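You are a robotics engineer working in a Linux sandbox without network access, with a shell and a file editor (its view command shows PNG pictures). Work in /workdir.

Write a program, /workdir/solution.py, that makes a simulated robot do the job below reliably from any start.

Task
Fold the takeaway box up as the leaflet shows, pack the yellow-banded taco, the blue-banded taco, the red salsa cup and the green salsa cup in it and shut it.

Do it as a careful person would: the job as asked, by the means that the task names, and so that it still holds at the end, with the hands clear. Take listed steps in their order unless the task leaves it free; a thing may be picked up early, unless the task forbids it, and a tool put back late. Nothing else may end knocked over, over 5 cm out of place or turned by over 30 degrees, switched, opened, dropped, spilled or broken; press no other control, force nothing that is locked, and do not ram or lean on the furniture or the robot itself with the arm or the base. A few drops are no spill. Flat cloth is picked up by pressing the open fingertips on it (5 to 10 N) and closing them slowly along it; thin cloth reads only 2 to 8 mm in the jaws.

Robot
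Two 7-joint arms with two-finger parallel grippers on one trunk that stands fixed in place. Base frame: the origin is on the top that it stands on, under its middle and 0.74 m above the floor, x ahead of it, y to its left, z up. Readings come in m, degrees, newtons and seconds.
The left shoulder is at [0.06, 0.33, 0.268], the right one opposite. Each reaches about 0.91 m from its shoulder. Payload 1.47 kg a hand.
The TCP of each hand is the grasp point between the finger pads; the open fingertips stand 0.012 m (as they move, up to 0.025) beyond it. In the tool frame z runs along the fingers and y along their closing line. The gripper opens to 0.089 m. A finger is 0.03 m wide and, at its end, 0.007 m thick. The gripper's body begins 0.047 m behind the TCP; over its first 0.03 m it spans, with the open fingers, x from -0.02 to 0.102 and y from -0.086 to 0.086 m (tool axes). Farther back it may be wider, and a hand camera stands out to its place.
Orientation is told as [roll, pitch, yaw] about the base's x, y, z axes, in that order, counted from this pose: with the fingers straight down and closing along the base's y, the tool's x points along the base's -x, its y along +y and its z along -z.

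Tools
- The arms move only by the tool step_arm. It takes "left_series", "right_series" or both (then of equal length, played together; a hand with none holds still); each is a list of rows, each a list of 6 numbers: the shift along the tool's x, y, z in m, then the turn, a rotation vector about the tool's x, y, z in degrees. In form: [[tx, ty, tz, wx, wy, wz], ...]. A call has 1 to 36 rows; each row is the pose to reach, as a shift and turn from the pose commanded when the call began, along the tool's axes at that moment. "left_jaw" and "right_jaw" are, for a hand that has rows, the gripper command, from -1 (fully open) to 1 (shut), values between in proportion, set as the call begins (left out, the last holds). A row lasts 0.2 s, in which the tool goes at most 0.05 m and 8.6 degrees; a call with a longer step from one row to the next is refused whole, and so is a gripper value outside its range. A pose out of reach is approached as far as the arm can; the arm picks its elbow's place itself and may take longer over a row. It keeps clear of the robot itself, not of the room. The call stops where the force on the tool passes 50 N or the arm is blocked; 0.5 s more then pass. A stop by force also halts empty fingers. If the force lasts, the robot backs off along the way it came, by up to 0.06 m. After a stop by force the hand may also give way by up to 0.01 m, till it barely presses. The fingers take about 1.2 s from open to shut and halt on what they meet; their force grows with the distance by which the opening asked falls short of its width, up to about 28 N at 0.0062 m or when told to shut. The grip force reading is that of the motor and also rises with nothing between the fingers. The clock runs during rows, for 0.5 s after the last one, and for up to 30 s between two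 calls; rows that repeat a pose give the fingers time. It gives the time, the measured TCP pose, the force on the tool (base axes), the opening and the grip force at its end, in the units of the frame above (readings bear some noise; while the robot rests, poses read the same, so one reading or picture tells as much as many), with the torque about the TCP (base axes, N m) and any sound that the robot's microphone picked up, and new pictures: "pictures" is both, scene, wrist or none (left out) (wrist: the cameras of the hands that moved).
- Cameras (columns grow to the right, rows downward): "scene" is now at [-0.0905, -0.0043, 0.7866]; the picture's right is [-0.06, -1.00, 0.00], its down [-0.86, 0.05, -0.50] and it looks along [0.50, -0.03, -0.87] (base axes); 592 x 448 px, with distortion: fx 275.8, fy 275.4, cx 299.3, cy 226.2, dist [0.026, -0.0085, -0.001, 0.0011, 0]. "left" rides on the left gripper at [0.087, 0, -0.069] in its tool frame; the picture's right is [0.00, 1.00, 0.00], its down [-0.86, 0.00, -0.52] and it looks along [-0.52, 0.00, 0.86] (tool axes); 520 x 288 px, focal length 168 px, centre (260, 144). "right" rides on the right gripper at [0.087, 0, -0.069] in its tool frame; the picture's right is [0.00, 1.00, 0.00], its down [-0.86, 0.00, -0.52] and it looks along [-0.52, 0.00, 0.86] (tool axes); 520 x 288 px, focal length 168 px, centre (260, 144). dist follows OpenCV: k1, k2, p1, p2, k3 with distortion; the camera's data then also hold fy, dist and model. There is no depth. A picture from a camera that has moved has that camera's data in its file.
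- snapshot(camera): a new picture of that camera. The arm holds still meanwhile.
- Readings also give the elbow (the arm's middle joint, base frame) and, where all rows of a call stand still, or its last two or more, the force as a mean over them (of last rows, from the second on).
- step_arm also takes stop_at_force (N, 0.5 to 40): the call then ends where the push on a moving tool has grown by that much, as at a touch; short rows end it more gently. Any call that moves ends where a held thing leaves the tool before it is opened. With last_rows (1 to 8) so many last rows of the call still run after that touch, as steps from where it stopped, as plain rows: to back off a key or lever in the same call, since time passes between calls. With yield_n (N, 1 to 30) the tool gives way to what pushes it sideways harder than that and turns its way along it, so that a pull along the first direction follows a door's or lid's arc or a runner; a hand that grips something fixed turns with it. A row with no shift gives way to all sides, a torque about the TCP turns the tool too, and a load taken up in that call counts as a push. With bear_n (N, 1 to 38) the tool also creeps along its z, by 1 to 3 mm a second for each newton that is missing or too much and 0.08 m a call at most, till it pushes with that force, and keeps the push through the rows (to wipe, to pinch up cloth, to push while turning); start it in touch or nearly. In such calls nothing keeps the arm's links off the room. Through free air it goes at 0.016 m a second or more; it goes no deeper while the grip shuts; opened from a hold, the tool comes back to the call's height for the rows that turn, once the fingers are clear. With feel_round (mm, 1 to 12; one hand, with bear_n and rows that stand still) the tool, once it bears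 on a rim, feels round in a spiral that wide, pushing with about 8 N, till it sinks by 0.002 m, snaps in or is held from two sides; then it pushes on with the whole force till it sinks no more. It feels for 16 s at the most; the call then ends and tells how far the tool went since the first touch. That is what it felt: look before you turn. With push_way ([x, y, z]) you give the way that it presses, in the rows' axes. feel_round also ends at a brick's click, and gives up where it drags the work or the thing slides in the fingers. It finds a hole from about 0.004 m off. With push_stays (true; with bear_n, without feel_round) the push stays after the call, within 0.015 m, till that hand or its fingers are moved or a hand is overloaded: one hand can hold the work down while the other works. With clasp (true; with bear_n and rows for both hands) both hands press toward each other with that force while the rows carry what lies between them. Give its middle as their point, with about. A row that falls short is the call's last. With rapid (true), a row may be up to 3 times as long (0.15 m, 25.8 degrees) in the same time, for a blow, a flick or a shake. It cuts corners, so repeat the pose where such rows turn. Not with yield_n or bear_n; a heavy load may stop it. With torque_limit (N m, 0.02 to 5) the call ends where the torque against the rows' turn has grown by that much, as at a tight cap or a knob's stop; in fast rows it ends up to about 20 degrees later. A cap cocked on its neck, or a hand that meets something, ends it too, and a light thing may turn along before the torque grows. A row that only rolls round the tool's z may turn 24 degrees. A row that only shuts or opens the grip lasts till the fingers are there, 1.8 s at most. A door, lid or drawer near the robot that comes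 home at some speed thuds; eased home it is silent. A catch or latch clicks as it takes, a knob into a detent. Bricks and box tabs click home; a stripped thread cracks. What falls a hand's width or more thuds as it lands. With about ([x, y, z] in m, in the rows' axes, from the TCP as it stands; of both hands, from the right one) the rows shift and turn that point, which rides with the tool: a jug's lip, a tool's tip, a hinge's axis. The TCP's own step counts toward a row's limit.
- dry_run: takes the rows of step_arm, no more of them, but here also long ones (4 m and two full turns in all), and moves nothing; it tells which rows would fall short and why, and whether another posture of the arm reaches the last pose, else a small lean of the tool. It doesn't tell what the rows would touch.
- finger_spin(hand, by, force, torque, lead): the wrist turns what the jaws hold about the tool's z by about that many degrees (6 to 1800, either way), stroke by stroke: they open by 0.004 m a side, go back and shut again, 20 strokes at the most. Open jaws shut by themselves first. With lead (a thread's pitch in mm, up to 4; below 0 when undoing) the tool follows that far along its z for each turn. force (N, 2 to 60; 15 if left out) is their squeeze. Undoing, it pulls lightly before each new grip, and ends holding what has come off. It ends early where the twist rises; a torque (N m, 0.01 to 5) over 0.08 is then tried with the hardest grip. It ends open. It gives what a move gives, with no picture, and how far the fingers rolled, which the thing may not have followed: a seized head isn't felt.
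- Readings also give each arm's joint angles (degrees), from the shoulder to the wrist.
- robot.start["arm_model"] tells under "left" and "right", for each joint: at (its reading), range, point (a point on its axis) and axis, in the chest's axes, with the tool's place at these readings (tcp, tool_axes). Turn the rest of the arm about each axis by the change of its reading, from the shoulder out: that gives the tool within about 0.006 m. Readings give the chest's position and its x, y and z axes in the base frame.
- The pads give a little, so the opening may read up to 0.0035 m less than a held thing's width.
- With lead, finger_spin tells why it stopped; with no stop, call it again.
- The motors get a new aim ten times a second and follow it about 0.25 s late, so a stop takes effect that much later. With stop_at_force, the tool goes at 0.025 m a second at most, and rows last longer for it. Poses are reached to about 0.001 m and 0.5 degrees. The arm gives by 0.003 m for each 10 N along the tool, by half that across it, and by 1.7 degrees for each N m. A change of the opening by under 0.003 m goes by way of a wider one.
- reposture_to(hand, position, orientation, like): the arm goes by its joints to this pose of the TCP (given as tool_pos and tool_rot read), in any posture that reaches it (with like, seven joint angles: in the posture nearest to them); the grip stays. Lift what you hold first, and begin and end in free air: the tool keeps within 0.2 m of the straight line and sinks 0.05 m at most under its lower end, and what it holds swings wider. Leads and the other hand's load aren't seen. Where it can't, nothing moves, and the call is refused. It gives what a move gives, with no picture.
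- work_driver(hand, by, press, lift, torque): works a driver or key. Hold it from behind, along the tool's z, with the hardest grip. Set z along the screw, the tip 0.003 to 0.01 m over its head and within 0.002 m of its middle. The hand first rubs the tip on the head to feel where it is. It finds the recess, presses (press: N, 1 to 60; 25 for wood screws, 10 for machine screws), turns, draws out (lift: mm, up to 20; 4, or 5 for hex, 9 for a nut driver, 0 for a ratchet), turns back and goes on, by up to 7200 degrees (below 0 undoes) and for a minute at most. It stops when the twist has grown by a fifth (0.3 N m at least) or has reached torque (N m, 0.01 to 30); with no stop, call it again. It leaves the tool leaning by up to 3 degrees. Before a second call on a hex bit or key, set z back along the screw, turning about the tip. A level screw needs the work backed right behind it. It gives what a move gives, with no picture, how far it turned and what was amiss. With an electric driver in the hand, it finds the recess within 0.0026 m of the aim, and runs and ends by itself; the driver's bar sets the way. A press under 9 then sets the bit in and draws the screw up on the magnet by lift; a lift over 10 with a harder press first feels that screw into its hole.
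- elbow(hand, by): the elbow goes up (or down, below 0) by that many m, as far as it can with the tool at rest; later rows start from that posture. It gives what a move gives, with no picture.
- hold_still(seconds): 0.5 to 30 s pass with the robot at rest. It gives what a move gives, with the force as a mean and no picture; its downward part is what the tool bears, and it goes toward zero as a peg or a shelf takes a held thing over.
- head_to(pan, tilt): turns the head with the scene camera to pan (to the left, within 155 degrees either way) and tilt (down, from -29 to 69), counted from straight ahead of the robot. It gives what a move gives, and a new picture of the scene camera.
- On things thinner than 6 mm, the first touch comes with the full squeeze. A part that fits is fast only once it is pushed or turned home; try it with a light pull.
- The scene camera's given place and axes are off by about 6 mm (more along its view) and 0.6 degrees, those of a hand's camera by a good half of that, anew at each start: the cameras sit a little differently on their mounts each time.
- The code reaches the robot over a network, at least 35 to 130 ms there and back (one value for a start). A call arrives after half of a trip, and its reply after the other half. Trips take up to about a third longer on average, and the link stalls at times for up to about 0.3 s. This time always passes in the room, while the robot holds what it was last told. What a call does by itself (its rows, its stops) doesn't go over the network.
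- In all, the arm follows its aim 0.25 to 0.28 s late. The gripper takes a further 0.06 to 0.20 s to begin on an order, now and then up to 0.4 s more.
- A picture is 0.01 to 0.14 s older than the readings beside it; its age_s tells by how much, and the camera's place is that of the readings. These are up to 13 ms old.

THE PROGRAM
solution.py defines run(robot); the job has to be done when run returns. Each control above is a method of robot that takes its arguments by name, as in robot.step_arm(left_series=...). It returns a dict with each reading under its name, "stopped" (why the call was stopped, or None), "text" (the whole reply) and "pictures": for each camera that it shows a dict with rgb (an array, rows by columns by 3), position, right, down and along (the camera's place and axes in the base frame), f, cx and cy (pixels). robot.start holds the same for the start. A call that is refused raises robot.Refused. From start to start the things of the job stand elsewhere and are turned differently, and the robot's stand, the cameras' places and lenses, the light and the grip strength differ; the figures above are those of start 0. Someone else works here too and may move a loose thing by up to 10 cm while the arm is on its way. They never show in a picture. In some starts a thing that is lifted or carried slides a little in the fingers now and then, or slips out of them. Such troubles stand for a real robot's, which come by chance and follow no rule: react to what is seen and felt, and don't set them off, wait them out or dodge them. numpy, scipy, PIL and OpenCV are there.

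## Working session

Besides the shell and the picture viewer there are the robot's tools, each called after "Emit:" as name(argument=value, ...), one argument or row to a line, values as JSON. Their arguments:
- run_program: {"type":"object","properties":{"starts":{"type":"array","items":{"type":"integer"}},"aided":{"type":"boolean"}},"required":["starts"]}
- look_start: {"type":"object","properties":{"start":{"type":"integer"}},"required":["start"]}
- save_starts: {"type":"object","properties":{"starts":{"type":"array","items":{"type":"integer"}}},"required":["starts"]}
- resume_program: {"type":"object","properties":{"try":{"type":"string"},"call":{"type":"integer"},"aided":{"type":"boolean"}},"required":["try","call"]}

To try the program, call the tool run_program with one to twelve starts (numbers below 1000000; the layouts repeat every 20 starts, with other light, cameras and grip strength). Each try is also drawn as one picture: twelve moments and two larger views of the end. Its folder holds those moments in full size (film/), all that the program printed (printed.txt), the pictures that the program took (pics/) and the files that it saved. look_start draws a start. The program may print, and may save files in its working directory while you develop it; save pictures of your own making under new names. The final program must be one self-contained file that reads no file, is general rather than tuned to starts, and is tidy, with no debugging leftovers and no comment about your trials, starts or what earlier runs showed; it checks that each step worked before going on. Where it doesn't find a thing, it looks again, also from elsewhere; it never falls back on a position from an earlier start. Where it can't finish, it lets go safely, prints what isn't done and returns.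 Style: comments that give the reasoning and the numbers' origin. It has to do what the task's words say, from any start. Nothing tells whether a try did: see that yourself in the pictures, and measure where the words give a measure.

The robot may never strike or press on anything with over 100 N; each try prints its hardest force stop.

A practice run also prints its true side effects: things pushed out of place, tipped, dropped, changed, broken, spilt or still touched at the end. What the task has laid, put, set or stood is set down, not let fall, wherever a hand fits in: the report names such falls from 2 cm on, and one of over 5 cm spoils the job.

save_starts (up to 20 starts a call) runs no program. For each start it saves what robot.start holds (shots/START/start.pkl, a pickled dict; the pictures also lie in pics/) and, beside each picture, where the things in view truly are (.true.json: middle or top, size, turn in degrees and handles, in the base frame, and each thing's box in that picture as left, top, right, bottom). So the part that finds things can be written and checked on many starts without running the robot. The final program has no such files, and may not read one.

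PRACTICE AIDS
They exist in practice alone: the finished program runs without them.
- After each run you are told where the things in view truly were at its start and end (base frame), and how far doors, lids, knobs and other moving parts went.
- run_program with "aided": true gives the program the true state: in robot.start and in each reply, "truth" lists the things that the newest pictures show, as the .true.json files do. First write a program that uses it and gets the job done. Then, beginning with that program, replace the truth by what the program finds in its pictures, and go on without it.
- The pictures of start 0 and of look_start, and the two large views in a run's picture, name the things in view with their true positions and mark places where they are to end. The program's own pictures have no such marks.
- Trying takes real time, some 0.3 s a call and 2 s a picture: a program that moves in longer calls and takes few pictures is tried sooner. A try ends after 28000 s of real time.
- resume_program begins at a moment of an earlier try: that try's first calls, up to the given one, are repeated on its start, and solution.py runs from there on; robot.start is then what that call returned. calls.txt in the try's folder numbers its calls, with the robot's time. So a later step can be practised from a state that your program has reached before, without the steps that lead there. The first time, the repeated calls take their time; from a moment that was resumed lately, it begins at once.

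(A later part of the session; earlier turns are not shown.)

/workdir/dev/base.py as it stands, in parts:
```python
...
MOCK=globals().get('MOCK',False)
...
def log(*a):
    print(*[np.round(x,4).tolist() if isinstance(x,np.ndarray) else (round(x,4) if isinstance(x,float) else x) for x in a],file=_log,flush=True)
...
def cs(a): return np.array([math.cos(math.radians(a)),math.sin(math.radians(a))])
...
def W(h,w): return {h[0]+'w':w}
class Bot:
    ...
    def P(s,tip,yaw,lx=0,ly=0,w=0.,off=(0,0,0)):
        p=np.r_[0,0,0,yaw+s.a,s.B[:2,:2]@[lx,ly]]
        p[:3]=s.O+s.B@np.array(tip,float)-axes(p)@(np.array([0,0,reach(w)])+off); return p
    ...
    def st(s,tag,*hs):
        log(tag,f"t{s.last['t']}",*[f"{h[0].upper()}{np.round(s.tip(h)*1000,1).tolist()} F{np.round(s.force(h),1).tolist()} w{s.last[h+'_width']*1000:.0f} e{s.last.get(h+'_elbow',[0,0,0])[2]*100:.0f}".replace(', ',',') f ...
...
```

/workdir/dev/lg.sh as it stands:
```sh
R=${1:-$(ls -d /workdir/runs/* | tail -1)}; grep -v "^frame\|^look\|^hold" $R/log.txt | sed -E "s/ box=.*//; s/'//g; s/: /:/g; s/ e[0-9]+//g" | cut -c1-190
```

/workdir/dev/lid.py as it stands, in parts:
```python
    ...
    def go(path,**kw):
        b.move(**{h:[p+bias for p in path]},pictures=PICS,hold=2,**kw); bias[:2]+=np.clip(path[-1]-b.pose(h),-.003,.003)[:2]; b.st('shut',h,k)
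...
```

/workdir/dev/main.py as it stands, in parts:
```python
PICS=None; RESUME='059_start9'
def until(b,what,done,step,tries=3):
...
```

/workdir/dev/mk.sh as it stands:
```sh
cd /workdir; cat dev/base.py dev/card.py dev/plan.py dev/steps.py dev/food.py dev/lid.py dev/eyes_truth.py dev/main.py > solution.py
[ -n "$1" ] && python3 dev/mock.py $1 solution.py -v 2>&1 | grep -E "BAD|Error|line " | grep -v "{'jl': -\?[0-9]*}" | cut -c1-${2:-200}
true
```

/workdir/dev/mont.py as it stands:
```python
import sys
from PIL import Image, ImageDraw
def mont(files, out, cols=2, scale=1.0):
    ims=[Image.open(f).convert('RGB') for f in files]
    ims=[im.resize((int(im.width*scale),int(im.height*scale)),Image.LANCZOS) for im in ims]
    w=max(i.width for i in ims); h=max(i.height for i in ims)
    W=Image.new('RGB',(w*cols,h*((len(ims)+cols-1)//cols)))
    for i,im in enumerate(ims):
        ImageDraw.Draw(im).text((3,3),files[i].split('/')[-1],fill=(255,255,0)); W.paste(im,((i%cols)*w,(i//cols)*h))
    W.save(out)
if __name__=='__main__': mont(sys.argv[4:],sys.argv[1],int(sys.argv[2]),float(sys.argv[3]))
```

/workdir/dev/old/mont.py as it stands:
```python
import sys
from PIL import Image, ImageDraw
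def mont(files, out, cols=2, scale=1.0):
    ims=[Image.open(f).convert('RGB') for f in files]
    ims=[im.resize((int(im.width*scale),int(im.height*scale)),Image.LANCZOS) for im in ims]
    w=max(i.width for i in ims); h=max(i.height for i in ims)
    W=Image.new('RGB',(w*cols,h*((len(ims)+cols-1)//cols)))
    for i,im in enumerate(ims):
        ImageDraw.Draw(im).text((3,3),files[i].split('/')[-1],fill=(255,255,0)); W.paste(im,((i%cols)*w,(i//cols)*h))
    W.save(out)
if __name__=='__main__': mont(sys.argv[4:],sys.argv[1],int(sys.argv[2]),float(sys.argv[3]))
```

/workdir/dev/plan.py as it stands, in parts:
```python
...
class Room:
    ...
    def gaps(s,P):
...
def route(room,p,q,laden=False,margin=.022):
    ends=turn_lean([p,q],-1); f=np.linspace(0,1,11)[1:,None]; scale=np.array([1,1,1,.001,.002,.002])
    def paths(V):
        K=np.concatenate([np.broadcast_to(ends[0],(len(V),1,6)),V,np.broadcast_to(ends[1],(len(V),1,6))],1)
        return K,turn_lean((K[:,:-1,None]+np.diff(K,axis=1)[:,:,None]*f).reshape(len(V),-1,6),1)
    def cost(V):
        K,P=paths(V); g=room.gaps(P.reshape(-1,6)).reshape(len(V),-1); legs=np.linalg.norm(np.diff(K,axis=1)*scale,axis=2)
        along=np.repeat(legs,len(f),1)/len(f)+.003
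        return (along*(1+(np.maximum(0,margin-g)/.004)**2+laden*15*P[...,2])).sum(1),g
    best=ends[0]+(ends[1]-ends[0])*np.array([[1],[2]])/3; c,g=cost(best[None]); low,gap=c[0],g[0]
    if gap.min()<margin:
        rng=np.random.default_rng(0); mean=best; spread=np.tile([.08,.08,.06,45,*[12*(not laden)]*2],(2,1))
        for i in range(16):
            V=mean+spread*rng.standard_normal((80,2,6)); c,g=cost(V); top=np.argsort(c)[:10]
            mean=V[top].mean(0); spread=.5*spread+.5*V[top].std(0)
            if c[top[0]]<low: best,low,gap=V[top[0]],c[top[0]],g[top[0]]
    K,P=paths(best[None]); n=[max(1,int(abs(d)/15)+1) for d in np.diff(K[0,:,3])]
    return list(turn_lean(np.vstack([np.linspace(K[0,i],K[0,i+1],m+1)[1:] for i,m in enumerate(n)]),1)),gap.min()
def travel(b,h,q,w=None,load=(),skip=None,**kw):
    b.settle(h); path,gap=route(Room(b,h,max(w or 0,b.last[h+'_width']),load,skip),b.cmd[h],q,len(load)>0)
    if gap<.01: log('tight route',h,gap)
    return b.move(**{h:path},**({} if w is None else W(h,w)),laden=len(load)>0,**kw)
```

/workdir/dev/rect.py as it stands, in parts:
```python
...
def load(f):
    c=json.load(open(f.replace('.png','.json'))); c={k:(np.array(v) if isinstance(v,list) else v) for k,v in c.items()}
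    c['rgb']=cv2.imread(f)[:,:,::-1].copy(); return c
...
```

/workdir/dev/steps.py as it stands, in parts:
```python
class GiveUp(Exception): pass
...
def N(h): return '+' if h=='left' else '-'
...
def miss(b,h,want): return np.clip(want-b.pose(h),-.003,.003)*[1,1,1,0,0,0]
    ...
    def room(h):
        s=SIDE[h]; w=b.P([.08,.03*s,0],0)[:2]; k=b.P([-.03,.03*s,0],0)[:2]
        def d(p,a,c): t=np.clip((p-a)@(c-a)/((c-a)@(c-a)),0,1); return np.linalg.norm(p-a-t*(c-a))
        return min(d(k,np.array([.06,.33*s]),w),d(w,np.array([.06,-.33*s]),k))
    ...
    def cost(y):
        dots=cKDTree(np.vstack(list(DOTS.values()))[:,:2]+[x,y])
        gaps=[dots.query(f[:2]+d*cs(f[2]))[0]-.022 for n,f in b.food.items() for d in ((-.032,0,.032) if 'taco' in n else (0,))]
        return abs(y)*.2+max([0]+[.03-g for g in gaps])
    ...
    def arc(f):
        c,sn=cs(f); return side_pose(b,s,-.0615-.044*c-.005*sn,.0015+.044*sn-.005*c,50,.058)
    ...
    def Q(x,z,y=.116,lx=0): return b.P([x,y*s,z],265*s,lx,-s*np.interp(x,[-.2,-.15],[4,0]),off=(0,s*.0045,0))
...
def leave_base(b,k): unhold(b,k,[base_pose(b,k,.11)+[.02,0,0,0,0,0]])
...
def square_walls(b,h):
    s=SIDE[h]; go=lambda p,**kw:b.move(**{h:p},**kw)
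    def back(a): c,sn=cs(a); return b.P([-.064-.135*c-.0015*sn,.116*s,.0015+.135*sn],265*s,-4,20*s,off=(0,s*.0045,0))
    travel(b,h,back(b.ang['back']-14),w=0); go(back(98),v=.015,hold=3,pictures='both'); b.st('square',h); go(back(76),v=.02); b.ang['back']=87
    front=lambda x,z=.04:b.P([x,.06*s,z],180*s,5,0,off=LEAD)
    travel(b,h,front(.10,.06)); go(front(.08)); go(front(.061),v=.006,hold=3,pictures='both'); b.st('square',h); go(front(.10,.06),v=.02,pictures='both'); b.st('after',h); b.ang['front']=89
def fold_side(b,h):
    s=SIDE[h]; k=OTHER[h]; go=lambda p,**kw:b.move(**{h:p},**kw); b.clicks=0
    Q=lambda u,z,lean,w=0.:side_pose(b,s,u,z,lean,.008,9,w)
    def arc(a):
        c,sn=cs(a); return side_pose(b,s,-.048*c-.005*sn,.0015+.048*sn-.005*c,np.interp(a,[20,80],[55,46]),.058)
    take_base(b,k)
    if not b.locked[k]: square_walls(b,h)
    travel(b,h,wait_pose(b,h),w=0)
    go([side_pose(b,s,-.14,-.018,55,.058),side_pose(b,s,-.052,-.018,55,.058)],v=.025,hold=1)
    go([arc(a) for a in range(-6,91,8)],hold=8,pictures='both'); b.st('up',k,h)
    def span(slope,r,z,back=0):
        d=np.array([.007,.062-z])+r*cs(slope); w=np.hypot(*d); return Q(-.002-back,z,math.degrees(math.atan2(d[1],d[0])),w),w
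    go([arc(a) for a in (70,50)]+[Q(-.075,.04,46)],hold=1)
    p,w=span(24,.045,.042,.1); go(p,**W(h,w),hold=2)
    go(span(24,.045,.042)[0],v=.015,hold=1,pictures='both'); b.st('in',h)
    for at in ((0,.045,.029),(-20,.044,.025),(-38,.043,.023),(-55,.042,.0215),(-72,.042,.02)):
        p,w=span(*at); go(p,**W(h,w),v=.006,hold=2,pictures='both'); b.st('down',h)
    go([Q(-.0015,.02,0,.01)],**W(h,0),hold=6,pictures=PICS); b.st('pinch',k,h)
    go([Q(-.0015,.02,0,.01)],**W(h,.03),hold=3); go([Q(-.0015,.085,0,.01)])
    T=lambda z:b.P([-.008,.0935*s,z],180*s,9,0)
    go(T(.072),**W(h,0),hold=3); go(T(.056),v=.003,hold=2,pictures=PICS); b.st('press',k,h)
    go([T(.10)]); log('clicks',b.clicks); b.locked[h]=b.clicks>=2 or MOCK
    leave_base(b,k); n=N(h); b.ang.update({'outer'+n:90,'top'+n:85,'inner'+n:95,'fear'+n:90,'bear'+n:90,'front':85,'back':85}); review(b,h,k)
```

View /tmp/m.png

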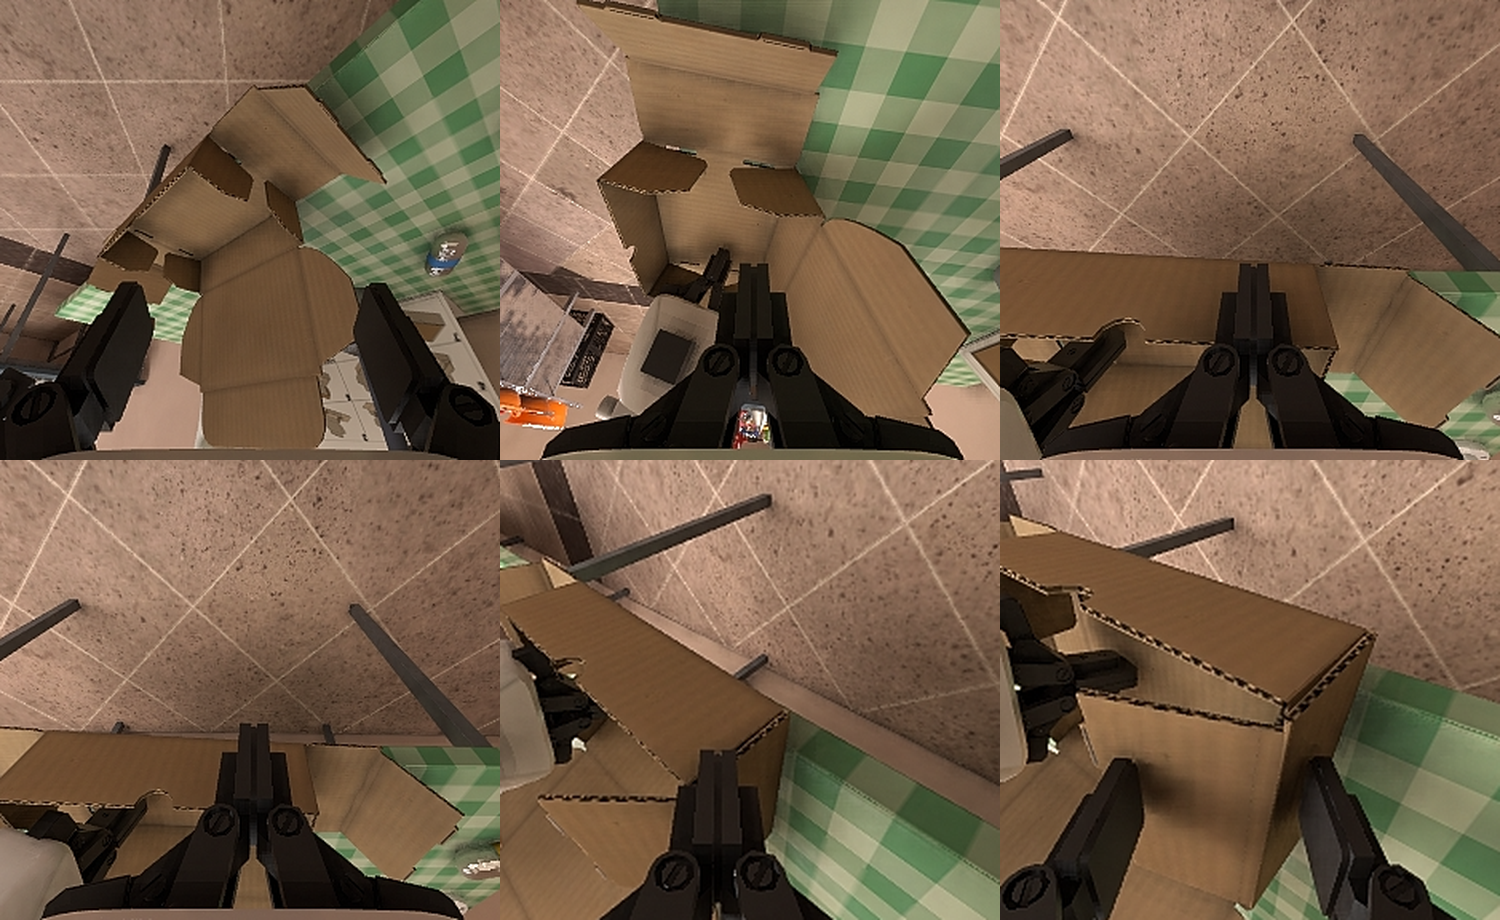

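```bash
cd /workdir && python3 - <<'E'
s=open('dev/steps.py').read()
old=s[s.index("    def back(a): c,sn=cs(a)"):s.index("    front=lambda x,z=.04")]
s=s.replace(old,'''    def back(a,y=.116): c,sn=cs(a); return b.P([-.064-.135*c-.0015*sn,y*s,.0015+.135*sn],265*s,-4,20*s,off=(0,s*.0045,0))
    a=b.ang['back']-12; travel(b,h,back(a,.18),w=0); go([back(a),back(98)],v=.015,hold=3,pictures='both'); b.st('square',h); go([back(76),back(76,.18)],v=.025); b.ang['back']=87
''')
s=s.replace("go(front(.061),v=.006","go(front(.060),v=.006")
old=s[s.index("    def span(slope"):s.index("    go([Q(-.0015,.02,0,.01)],**W(h,0)")]
s=s.replace(old,'''    def span(slope,z,short,back=0):
        t=math.tan(math.radians(short)); d=np.array([.0072-(.062-z)*t,.062-z])+.043*cs(slope); w=np.hypot(*d)
        return Q(-.0022-z*t-back,z,math.degrees(math.atan2(d[1],d[0])),w),w
    go([arc(a) for a in (70,50)]+[Q(-.075,.04,46)],hold=1)
    p,w=span(24,.046,5,.1); go(p,**W(h,w),hold=2)
    p=span(24,.046,5)[0]; go(p,v=.015,hold=2,pictures='both'); b.st('in',h); bias=miss(b,h,p)*[0,1,0,0,0,0]
    for at in ((0,.039,5),(-20,.033,5),(-38,.028,4),(-55,.024,3),(-72,.021,2)):
        p,w=span(*at); go(p+bias,**W(h,w),v=.006,hold=2,pictures='both'); b.st('down',h)
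''')
s=s.replace("for a in range(-6,91,8)],hold=8","for a in np.linspace(-6,86,12)],hold=8")
open('dev/steps.py','w').write(s)
s=open('dev/plan.py').read()
old=s[s.index("    if gap.min()<margin:"):s.index("    K,P=paths(best[None])")]
s=s.replace(old,'''    rng=np.random.default_rng(0); straight=best; enough=min(.012,room.gaps(np.array([p,q])).min()-.002)
    for attempt in range(5 if gap.min()<margin else 0):
        mean=straight; spread=np.tile([.08,.08,.06,45,*[12*(not laden)]*2],(2,1))*(1+attempt/3)
        for i in range(14):
            V=mean+spread*rng.standard_normal((80,2,6)); c,g=cost(V); top=np.argsort(c)[:10]
            mean=V[top].mean(0); spread=.5*spread+.5*V[top].std(0)
            if c[top[0]]<low: best,low,gap=V[top[0]],c[top[0]],g[top[0]]
        if gap.min()>=enough: break
''')
s=s.replace("for i,m in enumerate(n)]),1)),gap.min()","for i,m in enumerate(n)]),1)),gap.min()-enough")
s=s.replace("if gap<.01: log('tight route',h,gap)","if gap<0: log('tight route',h,gap)")
open('dev/plan.py','w').write(s)
s=open('dev/main.py').read().replace('059_start9','062_start9')
open('dev/main.py','w').write(s)
E
sh dev/mk.sh; grep "^look" runs/062_start9/log.txt | cut -c1-14 | tr '\n' ' ';  awk '$2>386 && $2<394' runs/062_start9/calls.txt
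```

```text
look t282.9 FE look t341.1 FE look t392.4 BE look t464.0 FE 163 386.9 s step_arm
164 388.8 s step_arm
165 391.6 s step_arm
166 392.4 s step_arm
```

Emit:
resume_program(
  try="062_start9",
  call=166,
  aided=true,
)

```text
start 9: the program ran to its end; ended at 463 s after 37 calls; force stops 0; side effects: none; picture: runs/063_start9/film.png
truly, at the start (base frame, m): takeaway box middle [0.252, 0.03, 0.002], turned 53.0 degrees; yellow-banded taco middle [0.269, -0.341, 0.014], turned 116.0 degrees; takeaway box inside top [0.248, 0.032, 0.003], turned 53.0 degrees; blue-banded taco middle [0.076, -0.187, 0.014], turned 151.0 degrees; red salsa cup middle [0.239, 0.415, 0.015], turned 137.0 degrees; green salsa cup middle [0.327, 0.348, 0.015], turned 154.0 degrees; takeaway box front wall middle [0.326, -0.026, 0.002], turned to 0.0 degrees (shut 90.0, open 0.0); takeaway box right front ear middle [0.399, 0.074, 0.002], turned to -0.0 degrees (shut 90.0, open 0.0); takeaway box right inner wall middle [0.367, 0.183, 0.002], turned to 0.0 degrees (shut 90.0, open 0.0); takeaway box left front ear middle [0.251, -0.124, 0.002], turned to -0.0 degrees (shut 90.0, open 0.0); takeaway box right wall top middle [0.348, 0.158, 0.002], turned to 0.0 degrees (shut 90.0, open 0.0); takeaway box right outer wall middle [0.328, 0.132, 0.002], turned to 0.0 degrees (shut 90.0, open 0.0); takeaway box right back ear middle [0.252, 0.184, 0.002], turned to 0.0 degrees (shut 90.0, open 0.0); takeaway box right lid wing middle [0.168, 0.228, 0.002], turned to 0.0 degrees (shut 90.0, open 0.0); takeaway box left outer wall middle [0.175, -0.072, 0.002], turned to 0.0 degrees (shut 90.0, open 0.0); takeaway box left wall top middle [0.156, -0.098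, 0.002], turned to 0.0 degrees (shut 90.0, open 0.0)
truly, at the end (base frame, m): takeaway box middle [0.705, -0.214, -0.641], turned 140.0 degrees; yellow-banded taco middle [0.269, -0.341, 0.014], turned 116.0 degrees; blue-banded taco middle [0.076, -0.187, 0.014], turned 151.0 degrees; green salsa cup middle [0.327, 0.348, 0.015], turned 154.0 degrees
truly, parts that move: takeaway box front wall turns from 90 (shut) to 0 (open) degrees: 0 at the start, 0 to 92.1 on the way, 88.4 at the end; takeaway box right front ear turns from 90 (shut) to 0 (open) degrees: -0 at the start, -31.4 to 155.6 on the way, 90.1 at the end; takeaway box right inner wall turns from 90 (shut) to 0 (open) degrees: 0 at the start, 0 to 1.4 on the way, 1.1 at the end; takeaway box left front ear turns from 90 (shut) to 0 (open) degrees: -0 at the start, -31.4 to 152.5 on the way, 88.5 at the end; takeaway box right wall top turns from 90 (shut) to 0 (open) degrees: 0 at the start, 0 to 50.3 on the way, 49.7 at the end; takeaway box right outer wall turns from 90 (shut) to 0 (open) degrees: 0 at the start, 0 to 0.2 on the way, 0.2 at the end; takeaway box right back ear turns from 90 (shut) to 0 (open) degrees: 0 at the start, -12.7 to 146.8 on the way, 84.9 at the end; takeaway box right lid wing turns from 90 (shut) to 0 (open) degrees: 0 at the start, 0 to 0.1 on the way, 0.1 at the end
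gave up side
```

```bash
cd /workdir && sh dev/lg.sh | sed -E "s/ (LW|L|TF)[+-]?=-?[0-9]*//g" | head -130
```

```text
{front:82, back:82, top+:50, inner+:1, fear+:91, bear+:86, top-:51, inner-:1, fear-:89, bear-:84, wing-:1}
==== side 0
bear2 t400.2 L[-10.6,47.1,6.4] F[-1.7,-0.6,17.8] w0 
square t408.0 R[-50.5,-116.6,133.9] F[-1.5,0.5,-0.1] w0 BW=92 FW=78 BE-=84 BE+=86 FE+=91 IW+=1 WT+=50
square t418.6 R[77.6,-58.7,39.9] F[4.1,-0.7,0.4] w0 BW=87 FW=92 FE-=89 BE+=86 FE+=91 IW+=1 WT+=50
after t419.9 R[116.6,-58.7,59.7] F[-0.3,0.6,-0.1] w0 BW=87 FW=92 FE-=89 BE+=86 FE+=91 IW+=1 WT+=50
up t429.0 L[-10.6,47.1,6.3] F[-1.6,1.1,17.1] w0 R[58.4,-106.4,48.6] F[0.4,-1.6,-0.6] w0 BW=85 FW=92 BE-=89 FE-=90 IW-=1 OW-=87 WT-=49 BE+=86 FE+=91 WT+=50
in t434.4 R[9.9,-80.4,62.3] F[0.2,-0.3,0.2] w55 BW=84 FW=92 BE-=89 FE-=90 IW-=3 OW-=88 WT-=69 BE+=86 FE+=91
down t436.5 R[10.2,-81.0,52.4] F[-0.1,-0.3,2.0] w65 BW=84 FW=92 BE-=89 FE-=90 IW-=8 OW-=86 WT-=82 BE+=86 FE+=91
down t438.4 R[9.7,-81.2,40.0] F[0.9,-0.1,1.9] w48 BW=85 FW=91 BE-=89 FE-=90 IW-=19 OW-=88 WT-=95 BE+=86 FE+=91
down t439.8 R[9.8,-82.8,32.6] F[0.3,0.3,2.6] w40 BW=86 FW=91 BE-=90 FE-=90 IW-=34 OW-=88 WT-=98 BE+=86 FE+=91 WT+=50
down t441.0 R[9.8,-86.8,26.3] F[-0.3,1.5,2.4] w31 BW=86 FW=91 BE-=90 FE-=90 IW-=52 OW-=89 WT-=98 BE+=86 FE+=91 WT+=50
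down t442.2 R[10.0,-89.0,23.4] F[-0.3,5.9,3.1] w22 BW=86 FW=91 BE-=90 FE-=90 IW-=63 OW-=89 WT-=97 BE+=86 FE+=91 WT+=50
pinch t444.3 L[-10.5,46.7,6.3] F[-1.2,0.6,16.8] w0 R[9.8,-89.9,23.4] F[-0.9,6.3,6.9] w21 
press t451.0 L[-10.2,46.8,6.4] F[-0.9,0.6,16.4] w0 R[-5.9,-95.9,59.3] F[-3.2,-7.7,10.3] w16 
clicks 0
   !! [heard:thud]
{front:85, back:85, top+:50, inner+:1, fear+:91, bear+:86, outer-:90, top-:85, inner-:95, fear-:90, bear-:90, wing-:1}
GIVE UP side
```

```bash
cd /workdir && python3 - <<'E'
s=open('dev/steps.py').read()
old=s[s.index("    def span(slope"):s.index("    leave_base(b,k); n=N(h)")]
s=s.replace(old,'''    def span(slope,r,z,short,back=0):
        t=math.tan(math.radians(short)); d=np.array([.0072-(.062-z)*t,.062-z])+r*cs(slope); w=np.hypot(*d)
        return Q(-.0022-z*t-back,z,math.degrees(math.atan2(d[1],d[0])),w),w
    go([arc(a) for a in (70,50)]+[Q(-.075,.04,46)],hold=1)
    p,w=span(24,.043,.046,5,.1); go(p,**W(h,w),hold=2)
    p=span(24,.043,.046,5)[0]; go(p,v=.015,hold=2,pictures='both'); b.st('in',h); bias=miss(b,h,p)*[0,1,0,0,0,0]
    for at in ((0,.043,.039,5),(-20,.043,.033,5),(-38,.044,.026,4),(-53,.047,.018,3),(-66,.052,.012,2)):
        p,w=span(*at); go(p+bias,**W(h,w),v=.006,hold=2,pictures='both'); b.st('down',h)
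    pinch=lambda lean=0:Q(-.0015,.012,lean,.01)
    go(pinch(),**W(h,0),hold=5,pictures='both'); b.st('pinch',k,h)
    for i in range(3):
        if b.last[h+'_width']<.0115: break
        go([pinch(10),pinch(10),pinch()],w=3,hold=2,pictures='both'); b.st('rock',k,h)
    shut=b.last[h+'_width']<.0115
    go(pinch(),**W(h,.03),hold=3); go([Q(-.0015,.09,0,.01)],v=.025)
    if shut:
        T=lambda z:b.P([-.008,.0935*s,z],180*s,9,0)
        go(T(.09),**W(h,0),hold=2); go(T(.068)); go(T(.056),v=.003,hold=2,pictures='both'); b.st('press',k,h); go([T(.10)])
    log('clicks',b.clicks); b.locked[h]=b.clicks>=2 or MOCK
''')
open('dev/steps.py','w').write(s)
E
sh dev/mk.sh
```

```text
(no output)
```

Emit:
resume_program(
  try="062_start9",
  call=166,
  aided=true,
)

```text
start 9: the program ran to its end; ended at 902 s after 229 calls; force stops 0; side effects: order taco0 broken; picture: runs/064_start9/film.png
truly, at the start (base frame, m): takeaway box middle [0.252, 0.03, 0.002], turned 53.0 degrees; yellow-banded taco middle [0.269, -0.341, 0.014], turned 116.0 degrees; takeaway box inside top [0.248, 0.032, 0.003], turned 53.0 degrees; blue-banded taco middle [0.076, -0.187, 0.014], turned 151.0 degrees; red salsa cup middle [0.239, 0.415, 0.015], turned 137.0 degrees; green salsa cup middle [0.327, 0.348, 0.015], turned 154.0 degrees; takeaway box front wall middle [0.326, -0.026, 0.002], turned to 0.0 degrees (shut 90.0, open 0.0); takeaway box right front ear middle [0.399, 0.074, 0.002], turned to -0.0 degrees (shut 90.0, open 0.0); takeaway box right inner wall middle [0.367, 0.183, 0.002], turned to 0.0 degrees (shut 90.0, open 0.0); takeaway box left front ear middle [0.251, -0.124, 0.002], turned to -0.0 degrees (shut 90.0, open 0.0); takeaway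 box right wall top middle [0.348, 0.158, 0.002], turned to 0.0 degrees (shut 90.0, open 0.0); takeaway box right outer wall middle [0.328, 0.132, 0.002], turned to 0.0 degrees (shut 90.0, open 0.0); takeaway box right back ear middle [0.252, 0.184, 0.002], turned to 0.0 degrees (shut 90.0, open 0.0); takeaway box right lid wing middle [0.168, 0.228, 0.002], turned to 0.0 degrees (shut 90.0, open 0.0); takeaway box left outer wall middle [0.175, -0.072, 0.002], turned to 0.0 degrees (shut 90.0, open 0.0); takeaway box left wall top middle [0.156, -0.098, 0.002], turned to 0.0 degrees (shut 90.0, open 0.0)
truly, at the end (base frame, m): takeaway box left wall top middle [0.349, -0.094, 0.06], turned to 86.1 degrees (shut 90.0, open 0.0); takeaway box right wall top middle [0.352, 0.097, 0.059], turned to 92.3 degrees (shut 90.0, open 0.0); takeaway box left lid wing middle [0.35, -0.084, 0.036], turned to 94.2 degrees (shut 90.0, open 0.0); takeaway box left outer wall middle [0.349, -0.097, 0.031], turned to 89.5 degrees (shut 90.0, open 0.0); takeaway box right lid wing middle [0.352, 0.086, 0.036], turned to 96.8 degrees (shut 90.0, open 0.0); takeaway box right outer wall middle [0.352, 0.1, 0.031], turned to 89.5 degrees (shut 90.0, open 0.0); takeaway box left inner wall middle [0.349, -0.09, 0.031], turned to 93.2 degrees (shut 90.0, open 0.0); takeaway box right inner wall middle [0.352, 0.093, 0.031], turned to 87.0 degrees (shut 90.0, open 0.0); takeaway box lid middle [0.35, 0.002, 0.057], turned to 90.8 degrees (shut 90.0, open 0.0); takeaway box front wall middle [0.415, 0.001, 0.03], turned to 89.0 degrees (shut 90.0, open 0.0); takeaway box back wall middle [0.287, 0.002, 0.031], turned to 91.3 degrees (shut 90.0, open 0.0)
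truly, parts that move: takeaway box front wall turns from 90 (shut) to 0 (open) degrees: 0 at the start, 0 to 92.1 on the way, 89 at the end; takeaway box right front ear turns from 90 (shut) to 0 (open) degrees: -0 at the start, -0 to 90.7 on the way, 89.6 at the end; takeaway box right inner wall turns from 90 (shut) to 0 (open) degrees: 0 at the start, 0 to 109.7 on the way, 87 at the end; takeaway box left front ear turns from 90 (shut) to 0 (open) degrees: -0 at the start, -0 to 89.6 on the way, 89.5 at the end; takeaway box right wall top turns from 90 (shut) to 0 (open) degrees: 0 at the start, 0 to 98.2 on the way, 92.3 at the end; takeaway box right outer wall turns from 90 (shut) to 0 (open) degrees: 0 at the start, 0 to 90.4 on the way, 89.5 at the end; takeaway box right back ear turns from 90 (shut) to 0 (open) degrees: 0 at the start, 0 to 90 on the way, 89.5 at the end; takeaway box right lid wing turns from 90 (shut) to 0 (open) degrees: 0 at the start, 0 to 162.4 on the way, 96.8 at the end
```

```bash
cd /workdir && sh dev/lg.sh | sed -E "s/ (BE|FE)[+-]?=-?[0-9]*//g" | cut -c1-160 | head -130
```

```text
{front:82, back:82, top+:50, inner+:1, fear+:91, bear+:86, top-:51, inner-:1, fear-:89, bear-:84, wing-:1}
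==== side 0
bear3 t401.2 L[-10.6,46.8,6.2] F[-0.9,-0.4,18.4] w0 
square t408.7 R[-49.5,-115.2,133.9] F[-1.7,-0.3,-0.3] w0 BW=92 FW=78 LW-=8 L=10 IW+=1 WT+=50
square t420.7 R[77.9,-59.4,39.8] F[4.2,-1.6,0.8] w0 BW=87 FW=92 L=1 IW+=1 WT+=50
after t421.9 R[115.9,-59.4,57.8] F[-0.2,-0.2,0.0] w0 BW=87 FW=92 L=1 IW+=1 WT+=50
up t431.1 L[-10.6,47.1,6.2] F[-1.3,-0.1,18.9] w0 R[59.4,-106.9,49.4] F[0.5,-1.5,-0.4] w0 BW=85 FW=92 IW-=1 OW-=86 L=1 WT+=50
in t436.6 R[9.8,-81.9,62.5] F[-0.3,-0.4,0.4] w56 BW=84 FW=92 IW-=3 LW-=1 OW-=88 WT-=68
down t438.6 R[9.1,-81.2,52.6] F[0.1,-0.4,2.4] w68 BW=84 FW=92 IW-=7 LW-=1 OW-=87 WT-=82
down t440.0 R[9.7,-80.0,40.8] F[0.2,0.1,2.2] w48 BW=85 FW=91 IW-=18 LW-=1 OW-=89 WT-=95
down t442.0 R[9.6,-80.1,31.5] F[0.2,0.0,3.0] w41 BW=86 FW=91 IW-=31 OW-=89 WT-=98 WT+=50
   !! [stopped in row 4 (right hand):the held thing left the tool; the commanded pose is now the measured one]
down t444.2 R[9.0,-84.8,21.7] F[1.2,1.7,1.6] w34 BW=86 FW=91 IW-=49 LW-=1 OW-=89 WT-=98 L=1 WT+=50
down t445.6 R[8.1,-88.2,13.8] F[-0.2,1.5,1.7] w27 BW=86 FW=91 IW-=62 LW-=1 OW-=89 WT-=98 L=1 IW+=1 WT+=50
pinch t447.4 L[-10.1,46.7,6.3] F[-0.1,0.5,24.9] w0 R[8.5,-96.2,15.6] F[-3.1,1.4,7.8] w10 BW=86 FW=91 IW-=109 LW-=1 OW-=90 WT-=71 L=1 IW+=1 WT+=50
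   !! [heard:click, click]
press t454.7 L[-10.1,46.7,6.3] F[-0.2,0.5,25.0] w0 R[-7.1,-92.6,63.1] F[-6.3,-2.0,15.3] w0 BW=86 FW=91 IW-=93 LW-=1 OW-=90 WT-=86 L=1 WT+=50
clicks 2
{front:85, back:86, top+:50, inner+:1, fear+:91, bear+:86, outer-:90, top-:86, inner-:93, fear-:90, bear-:90, wing-:1}
==== side 0
bear2 t478.1 R[-10.4,-47.8,6.2] F[-1.2,-0.4,19.0] w0 
up t487.7 R[-10.1,-48.2,6.3] F[-0.9,0.9,18.0] w0 L[57.6,106.4,48.9] F[-0.3,1.5,-1.0] w0 BW=86 FW=91 IW-=93 OW-=90 WT-=86 L=1 IW+=1 OW+=86 WT+=48
in t493.1 L[9.3,81.9,62.3] F[0.5,0.5,0.6] w56 BW=86 FW=91 IW-=93 OW-=90 WT-=86 IW+=3 OW+=88 WT+=68
down t494.5 L[9.5,79.7,50.8] F[0.5,0.1,0.8] w53 BW=86 FW=91 IW-=93 OW-=90 WT-=86 IW+=6 OW+=87 WT+=88
down t496.5 L[9.6,79.6,40.5] F[0.3,-0.7,2.4] w48 BW=86 FW=91 IW-=93 OW-=90 WT-=86 IW+=18 OW+=87 WT+=95
down t497.9 L[9.3,82.6,31.4] F[-0.0,-0.4,3.2] w40 BW=86 FW=91 IW-=93 OW-=90 WT-=86 IW+=34 OW+=88 WT+=98
down t499.4 L[8.7,84.3,21.6] F[-0.1,-1.1,2.2] w34 BW=86 FW=91 IW-=93 OW-=90 WT-=86 IW+=50 OW+=89 WT+=98
down t500.8 L[8.0,86.7,13.0] F[-0.0,-1.6,2.1] w27 BW=86 IW-=93 OW-=90 WT-=86 IW+=62 OW+=89 WT+=98
pinch t502.6 R[-9.7,-47.1,6.2] F[-0.0,2.7,17.1] w0 L[8.7,95.8,14.9] F[-3.2,-1.1,8.9] w9 BW=86 IW-=93 OW-=90 WT-=86 IW+=110 OW+=90 WT+=70
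   !! [heard:click, click]
press t509.9 R[-9.6,-47.2,6.2] F[0.8,2.0,16.8] w0 L[-7.0,91.4,62.5] F[-6.3,2.5,18.1] w0 IW-=93 OW-=90 WT-=86 IW+=89 OW+=90 WT+=90
clicks 2
{front:91, back:85, lid:1, outer+:90, top+:90, inner+:89, fear+:90, bear+:90, outer-:90, top-:86, inner-:93, fear-:90, bear-:90, wing-:1}
==== carry 0
pinch t527.9 R[64.0,-30.8,29.9] F[-0.2,0.2,-0.0] w3 
moved t530.3 R[64.1,-30.0,30.1] F[-0.1,0.3,2.2] w3 
{front:91, back:85, lid:1, outer+:90, top+:90, inner+:89, fear+:90, bear+:90, outer-:90, top-:86, inner-:93, fear-:90, bear-:90, wing-:1}
==== yellow-banded taco 0
grasp yellow-banded taco 20.6682 296.0 12 0 0.0346
ask 0.0385 0.0391 0.3
   !! [stopped in row 4 (right hand):the held thing left the tool; the commanded pose is now the measured one]
ask 0.0375 0.0375 0.3
ask 0.0365 0.037 0.0
   !! [stopped in row 4 (right hand):the held thing left the tool; the commanded pose is now the measured one]
ask 0.0355 0.0355 0.1
   !! [stopped in row 4 (right hand):the held thing left the tool; the commanded pose is now the measured one]
ask 0.0345 0.0347 0.1
ask 0.0335 0.0341 0.9
ask 0.0325 0.0338 3.5
ask 0.0315 0.0332 7.2
lift t564.4 R[-77.4,-339.0,42.8] F[0.2,-0.1,-0.6] w33 
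over t571.6 R[-2.6,-39.8,91.3] F[-0.6,-0.3,0.1] w33 
7.2
down t573.6 R[-3.2,-38.2,11.5] F[0.1,-0.1,-0.5] w33 
{front:91, back:85, lid:1, outer+:90, top+:90, inner+:89, fear+:90, bear+:90, outer-:90, top-:86, inner-:93, fear-:90, bear-:90, wing-:1}
[(yel, [-3.0, -38.0, 17.0], -180.0, 0), (blu, [-271.0, -184.0, 14.0], 151.0, 0), (red, [-105.0, 418.0, 15.0], 137.0, 0), (gre, [-17.0, 350.0, 15.0], 154.0, 0)]
==== blue-banded taco 0
  dry right hand would fall short:row 14, 16 (row 14:the arm would meet the robots body; short by 0.015 m and 184.0 degrees; another 
  dry right hand would fall short:row 14 (row 14:the arm would meet the robots body; short by 0.018 m and 202.0 degrees; another post
  dry right hand would fall short:row 13, 15 (row 13:the arm would meet the robots body; short by 0.014 m and 180.0 degrees; another 
  dry right hand would fall short:row 13 (row 13:the arm would meet the robots body; short by 0.028 m and 191.0 degrees; another post
  dry right hand would fall short:row 13 (row 13:the arm would meet the robots body; short by 0.008 m and 227.0 degrees; another post
  dry right hand would fall short:row 14, 16 (row 14:the arm would meet the robots body; short by 0.009 m and 203.0 degrees; another 
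  dry right hand would fall short:row 14, 16 (row 14:the arm would meet the robots body; short by 0.006 m and 217.0 degrees; another 
grasp blue-banded taco 119.5127 331.0 28 15 0.002
ask 0.0385 0.0403 6.0
lift t611.6 R[-269.9,-184.2,48.9] F[-0.1,-0.1,-0.4] w38 
over t621.1 R[-4.1,12.3,96.5] F[0.5,0.2,-0.4] w38 
1.9
   !! [stopped in row 7 (right hand):the held thing left the tool; the commanded pose is now the measured one]
down t623.0 R[-3.8,13.9,28.4] F[0.2,0.4,-0.1] w42 
{front:91, back:85, lid:1, outer+:90, top+:92, inner+:87, fear+:90, bear+:90, outer-:90, top-:86, inner-:93, fear-:90, bear-:90, wing-:1}
[(yel, [-4.0, -39.0, 17.0], -180.0, 0), (blu, [-7.0, 9.0, 17.0], -177.0, 0), (red, [-107.0, 415.0, 15.0], 137.0, 0), (gre, [-19.0, 347.0, 15.0], 154.0, 0)]
push t640.3 R[-3.6,12.6,11.8] F[-0.7,0.5,0.6] w0 
{front:91, back:85, lid:1, outer+:90, top+:92, inner+:87, fear+:90, bear+:90, outer-:90, top-:86, inner-:93, fear-:90, bear-:90, wing-:1}
[(yel, [-4.0, -57.0, 17.0], 180.0, 0), (blu, [-8.0, -20.0, 17.0], 180.0, 0), (red, [-107.0, 415.0, 15.0], 137.0, 0), (gre, [-19.0, 347.0, 15.0], 154.0, 0)]
==== red salsa cup 0
grasp red salsa cup 12.0 0 12 0 0.0449
ask 0.0445 0.0452 1.5
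ask 0.043 0.0452 7.0
ask 0.0415 0.0452 13.4
lift t663.0 L[-106.8,415.7,50.8] F[-0.3,0.1,-0.1] w45 
over t670.3 L[-29.3,41.3,96.9] F[0.2,0.5,-0.1] w45 
12.6
down t672.2 L[-30.0,43.2,19.0] F[1.0,-0.1,-0.7] w45 
{front:91, back:85, lid:1, outer+:90, top+:92, inner+:87, fear+:90, bear+:90, outer-:90, top-:86, inner-:93, fear-:90, bear-:90, wing-:1}
[(yel, [-4.0, -57.0, 17.0], 180.0, 0), (blu, [-8.0, -20.0, 17.0], 180.0, 0), (red, [-30.0, 43.0, 18.0], 137.0, 0), (gre, [-19.0, 347.0, 15.0], 154.0, 0)]
==== green salsa cup 0
grasp green salsa cup 12.0 0 12 0 0.0645
ask 0.0445 0.0448 0.1
ask 0.043 0.0439 3.6
ask 0.0415 0.0439 9.3
lift t695.3 L[-19.5,346.3,50.7] F[-0.3,-0.1,-0.2] w44 
over t702.7 L[22.2,41.9,97.7] F[0.4,-0.6,-0.4] w44 
10.0
down t704.7 L[21.2,42.6,20.0] F[0.5,0.1,0.2] w44 
{front:91, back:85, lid:1, outer+:90, top+:92, inner+:87, fear+:90, bear+:90, outer-:90, top-:86, inner-:93, fear-:90, bear-:90, wing-:1}
[(yel, [-4.0, -57.0, 17.0], 180.0, 0), (blu, [-8.0, -20.0, 17.0], 180.0, 0), (red, [-30.0, 43.0, 18.0], 137.0, 0), (gre, [21.0, 43.0, 18.0], 155.0, 0)]
==== wing 0
pinch t722.9 R[-79.4,-14.3,197.8] F[-0.2,-0.1,-0.0] w3 
press t731.9 L[-59.4,65.3,140.3] F[1.7,0.0,-0.1] w0 
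{front:91, back:85, tuck:-1, outer+:90, top+:92, inner+:87, fear+:90, bear+:90, wing+:97, outer-:90, top-:86, inner-:93, fear-:90, bear-:90, wing-:1}
==== wing 0
pinch t767.1 L[-82.5,14.4,198.0] F[0.6,0.0,-0.0] w3 
press t775.5 R[-58.1,-64.5,141.4] F[1.6,-0.2,1.1] w0 
{front:91, back:85, lid:-2, outer+:90, top+:92, inner+:87, fear+:90, bear+:90, wing+:97, outer-:90, top-:86, inner-:93, fear-:90, bear-:90, wing-:94}
==== tuck 0
pinch t810.2 L[-83.5,15.0,197.1] F[0.4,-0.0,-0.1] w3 
press t814.2 L[-64.5,14.8,181.9] F[0.5,2.6,12.9] w3 
{front:91, back:85, tuck:54, outer+:90, top+:92, inner+:87, fear+:90, bear+:90, wing+:97, outer-:90, top-:86, inner-:93, fear-:90, bear-:90, wing-:94}
==== shut 0
shut t846.5 L[8.6,12.4,146.1] F[0.6,0.3,2.2] w62 R[57.7,-231.1,181.7] F[-0.1,0.2,0.1] w89 
stop t857.4 R[-80.2,-12.3,24.2] F[-0.2,0.1,-0.3] w50 
shut t859.2 L[20.2,11.5,123.1] F[1.9,1.1,2.2] w62 R[-80.3,-12.3,24.4] F[-0.7,-0.3,0.0] w50 
shut t860.8 L[23.5,12.4,96.2] F[3.7,0.0,2.0] w63 R[-81.6,-11.7,24.4] F[-2.3,-0.7,0.3] w50 
shut t863.0 L[27.1,11.6,75.7] F[2.8,-0.6,6.8] w62 R[-81.7,-11.8,24.4] F[-3.7,-1.1,0.6] w50 
shut t865.6 L[29.4,12.3,68.5] F[-0.1,0.9,6.2] w63 R[-80.3,-12.0,24.3] F[-1.0,0.2,0.2] w50 
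   !! [stopped in row 3 (left hand):the held thing left the tool; the commanded pose is now the measured one]
shut t868.7 L[45.7,11.2,62.3] F[-1.8,0.3,2.8] w62 R[-80.4,-10.6,24.3] F[-0.1,-0.0,0.3] w50 
shut t870.3 L[46.1,11.6,58.7] F[-1.0,-1.2,3.9] w62 R[-80.4,-10.6,24.3] F[0.1,-0.2,0.2] w50 
press t870.3 L[46.1,11.6,58.7] F[-1.0,-1.2,3.9] w62 
{front:89, back:91, lid:91, tuck:90, outer+:90, top+:92, inner+:87, fear+:90, bear+:90, wing+:97, outer-:90, top-:86, inner-:93, fear-:90, bear-:90, wing-:94}
DONE
```

```bash
cd /workdir && for r in 049 050 051 052; do echo == $r; grep -h -i "^grasp\|^ask\|^grip\|^lift\|left the tool" runs/${r}_start9/log.txt | cut -c1-90 | head -24; done; python3 - <<'E'
import json,glob
for s in (9,0,3):
  for f in glob.glob(f'shots/{s}/pics/*scene.true.json'):
    print([(t['name'][:6],t['size']) for t in json.load(open(f))['things'] if 'taco' in t['name'] or 'cup' in t['name']])
E
ls runs/064_start9/pics | grep right.png | tr '\n' ' '
```

```text
== 049
== 050
grasp yellow-banded taco 20.6682 296.0 12 0 0.0466
grip t354.4 R[-62.9,-339.4,9.9] F[-0.3,-0.2,1.2] w29 e42 
lift t355.9 R[-62.0,-337.9,44.1] F[-0.2,-0.0,-0.6] w28 e40 BE-=90 LW-=1 OW-=90 L=1 FE+=90 
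grasp blue-banded taco 70.4562 151.0 28 0 0.0215
grip t379.4 R[-254.1,-188.0,7.5] F[-0.2,-0.1,0.9] w28 e51 
lift t380.9 R[-253.1,-187.4,43.1] F[0.2,-0.3,-0.2] w27 e48 BW=85 FW=85 BE-=90 LW-=1 WT-=80
grasp red salsa cup 12.0 0 12 0 0.0549
grip t409.0 L[-89.4,413.8,11.8] F[0.1,0.2,0.3] w45 e27 
lift t410.6 L[-89.6,413.2,46.6] F[-0.2,-0.3,0.2] w45 e28 BW=85 FW=85 FE-=90 IW-=99 LW-=1 O
grasp green salsa cup 12.0 0 12 0 0.0227
grip t427.8 L[-2.1,346.1,13.0] F[0.1,-0.1,-0.0] w44 e25 
lift t429.3 L[-1.8,347.0,48.4] F[-0.2,0.0,0.4] w44 e27 FE-=90 IW-=99 LW-=1 OW-=90 WT-=80 F
== 051
grasp yellow-banded taco 20.3956 296.0 12 0 0.0469
ask 0.03 0.0333 13.4
lift t356.3 R[-61.9,-338.8,44.9] F[-0.2,0.2,-0.3] w33 e40 BE-=90 LW-=1 OW-=90 L=1 FE+=90 I
grasp blue-banded taco 69.9626 151.0 28 0 0.0216
ask 0.03 0.0331 13.3
lift t380.4 R[-253.7,-187.5,44.6] F[0.2,0.1,-0.3] w33 e48 BW=85 BE-=90 LW-=1 OW-=90 WT-=80
grasp red salsa cup 12.0 0 12 0 0.0549
ask 0.047 0.0466 0.1
ask 0.046 0.0466 0.0
ask 0.045 0.0452 0.9
ask 0.044 0.0452 3.3
ask 0.043 0.0452 7.6
ask 0.042 0.0452 10.9
lift t412.3 L[-88.8,412.9,45.8] F[-0.2,0.0,0.2] w45 e27 BW=85 FW=85 FE-=90 IW-=99 LW-=1 OW
grasp green salsa cup 12.0 0 12 0 0.0227
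ask 0.047 0.0474 0.0
ask 0.046 0.0459 0.0
ask 0.045 0.0454 0.1
ask 0.044 0.0439 0.0
ask 0.043 0.0439 2.9
ask 0.042 0.0439 7.1
ask 0.041 0.0439 10.7
lift t439.6 L[-3.0,347.0,46.5] F[-0.3,-0.0,-0.0] w44 e26 FW=85 FE-=90 IW-=99 LW-=1 OW-=90 
== 052
grasp yellow-banded taco 20.6682 296.0 12 0 0.0466
ask 0.041 0.0413 0.0
ask 0.04 0.0397 0.4
ask 0.039 0.0397 0.0
ask 0.038 0.0392 0.5
ask 0.037 0.038 5.3
lift t361.3 R[-62.5,-339.1,43.6] F[0.1,0.2,-0.4] w38 e40 BE-=90 LW-=1 OW-=90 L=1 FE+=90 IW
grasp blue-banded taco 70.4562 151.0 28 0 0.0218
ask 0.041 0.0406 0.1
ask 0.04 0.0406 0.0
ask 0.039 0.039 0.1
   !! ['stopped in row 3 (right hand): the held thing left the tool; the commanded pose is
ask 0.038 0.0385 1.0
ask 0.037 0.0379 4.1
ask 0.036 0.0377 6.7
lift t394.8 R[-253.4,-186.4,44.2] F[0.3,-0.4,-0.3] w38 e48 BW=85 FW=85 BE-=90 LW-=1 WT-=80
grasp red salsa cup 12.0 0 12 0 0.0567
ask 0.047 0.0465 0.0
ask 0.046 0.0465 0.0
ask 0.045 0.0453 0.0
ask 0.044 0.0453 4.2
ask 0.043 0.0453 7.4
ask 0.042 0.0453 10.4
lift t431.6 L[-89.9,415.5,51.4] F[0.1,-0.2,0.2] w45 e28 BW=85 FW=85 FE-=90 IW-=99 LW-=1 OW
[('yellow', [0.104, 0.039, 0.028]), ('blue-b', [0.104, 0.039, 0.028]), ('red sa', [0.046, 0.044, 0.03]), ('green ', [0.046, 0.044, 0.03])]
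[('yellow', [0.104, 0.039, 0.028]), ('blue-b', [0.104, 0.039, 0.028]), ('red sa', [0.046, 0.044, 0.03]), ('green ', [0.046, 0.044, 0.03])]
[('yellow', [0.104, 0.039, 0.028]), ('blue-b', [0.104, 0.039, 0.028]), ('red sa', [0.046, 0.044, 0.03])]
206_right.png 207_right.png 216_right.png 220_right.png 221_right.png 224_right.png 227_right.png 228_right.png 229_right.png 230_right.png 231_right.png 232_right.png 233_right.png 234_right.png 239_right.png 246_right.png 276_right.png 286_right.png 290_right.png 312_right.png 323_right.png 334_right.png 343_right.png 360_right.png 377_right.png 391_right.png 405_right.png 418_right.png 439_right.png 
```

```bash
cd /workdir && python3 - <<'E'
import pickle
L=pickle.load(open('runs/064_start9/looks.pkl','rb'))
for l in L:
    if l['t']>535 and l['t']<640: print(l['t'],l['kind'],[t for t in l['truth'] if 'yellow' in t['name']])
E
awk '$2>540 && $2<566' runs/064_start9/calls.txt | tr '\n' ';'; python3 dev/mont.py /tmp/m.png 2 1.2 runs/064_start9/pics/{286,290,312,323,334,343}_right.png
```

```text
540.6 box [{'name': 'yellow-banded taco', 'centre': [0.269, -0.341, 0.014], 'size': [0.104, 0.039, 0.028], 'yaw': 116.0, 'tilt': 0, 'foot_top_z': [0.0, 0.028]}]
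544.9 yellow-banded taco [{'name': 'yellow-banded taco', 'centre': [0.269, -0.341, 0.014], 'size': [0.104, 0.039, 0.028], 'yaw': 116.0, 'tilt': 0, 'foot_top_z': [0.0, 0.028]}]
583.6 box [{'name': 'yellow-banded taco', 'centre': [0.343, -0.04, 0.017], 'size': [0.104, 0.039, 0.028], 'yaw': -180.0, 'tilt': 0, 'foot_top_z': [0.003, 0.031]}]
606.6 blue-banded taco [{'name': 'yellow-banded taco', 'centre': [0.343, -0.04, 0.017], 'size': [0.104, 0.039, 0.028], 'yaw': -180.0, 'tilt': 0, 'foot_top_z': [0.003, 0.031]}]
633.4 box [{'name': 'yellow-banded taco', 'centre': [0.344, -0.038, 0.017], 'size': [0.104, 0.039, 0.028], 'yaw': -180.0, 'tilt': 0, 'foot_top_z': [0.003, 0.031]}]
246 540.6 s step_arm;247 541.9 s step_arm;248 542.0 s dry_run;249 544.1 s step_arm;250 544.9 s step_arm;251 546.5 s step_arm;252 548.3 s step_arm;253 550.0 s step_arm;254 550.8 s step_arm;255 552.2 s step_arm;256 553.9 s step_arm;257 554.7 s step_arm;258 556.5 s step_arm;259 557.3 s step_arm;260 559.2 s step_arm;261 561.3 s step_arm;262 562.8 s step_arm;263 564.4 s step_arm;
```

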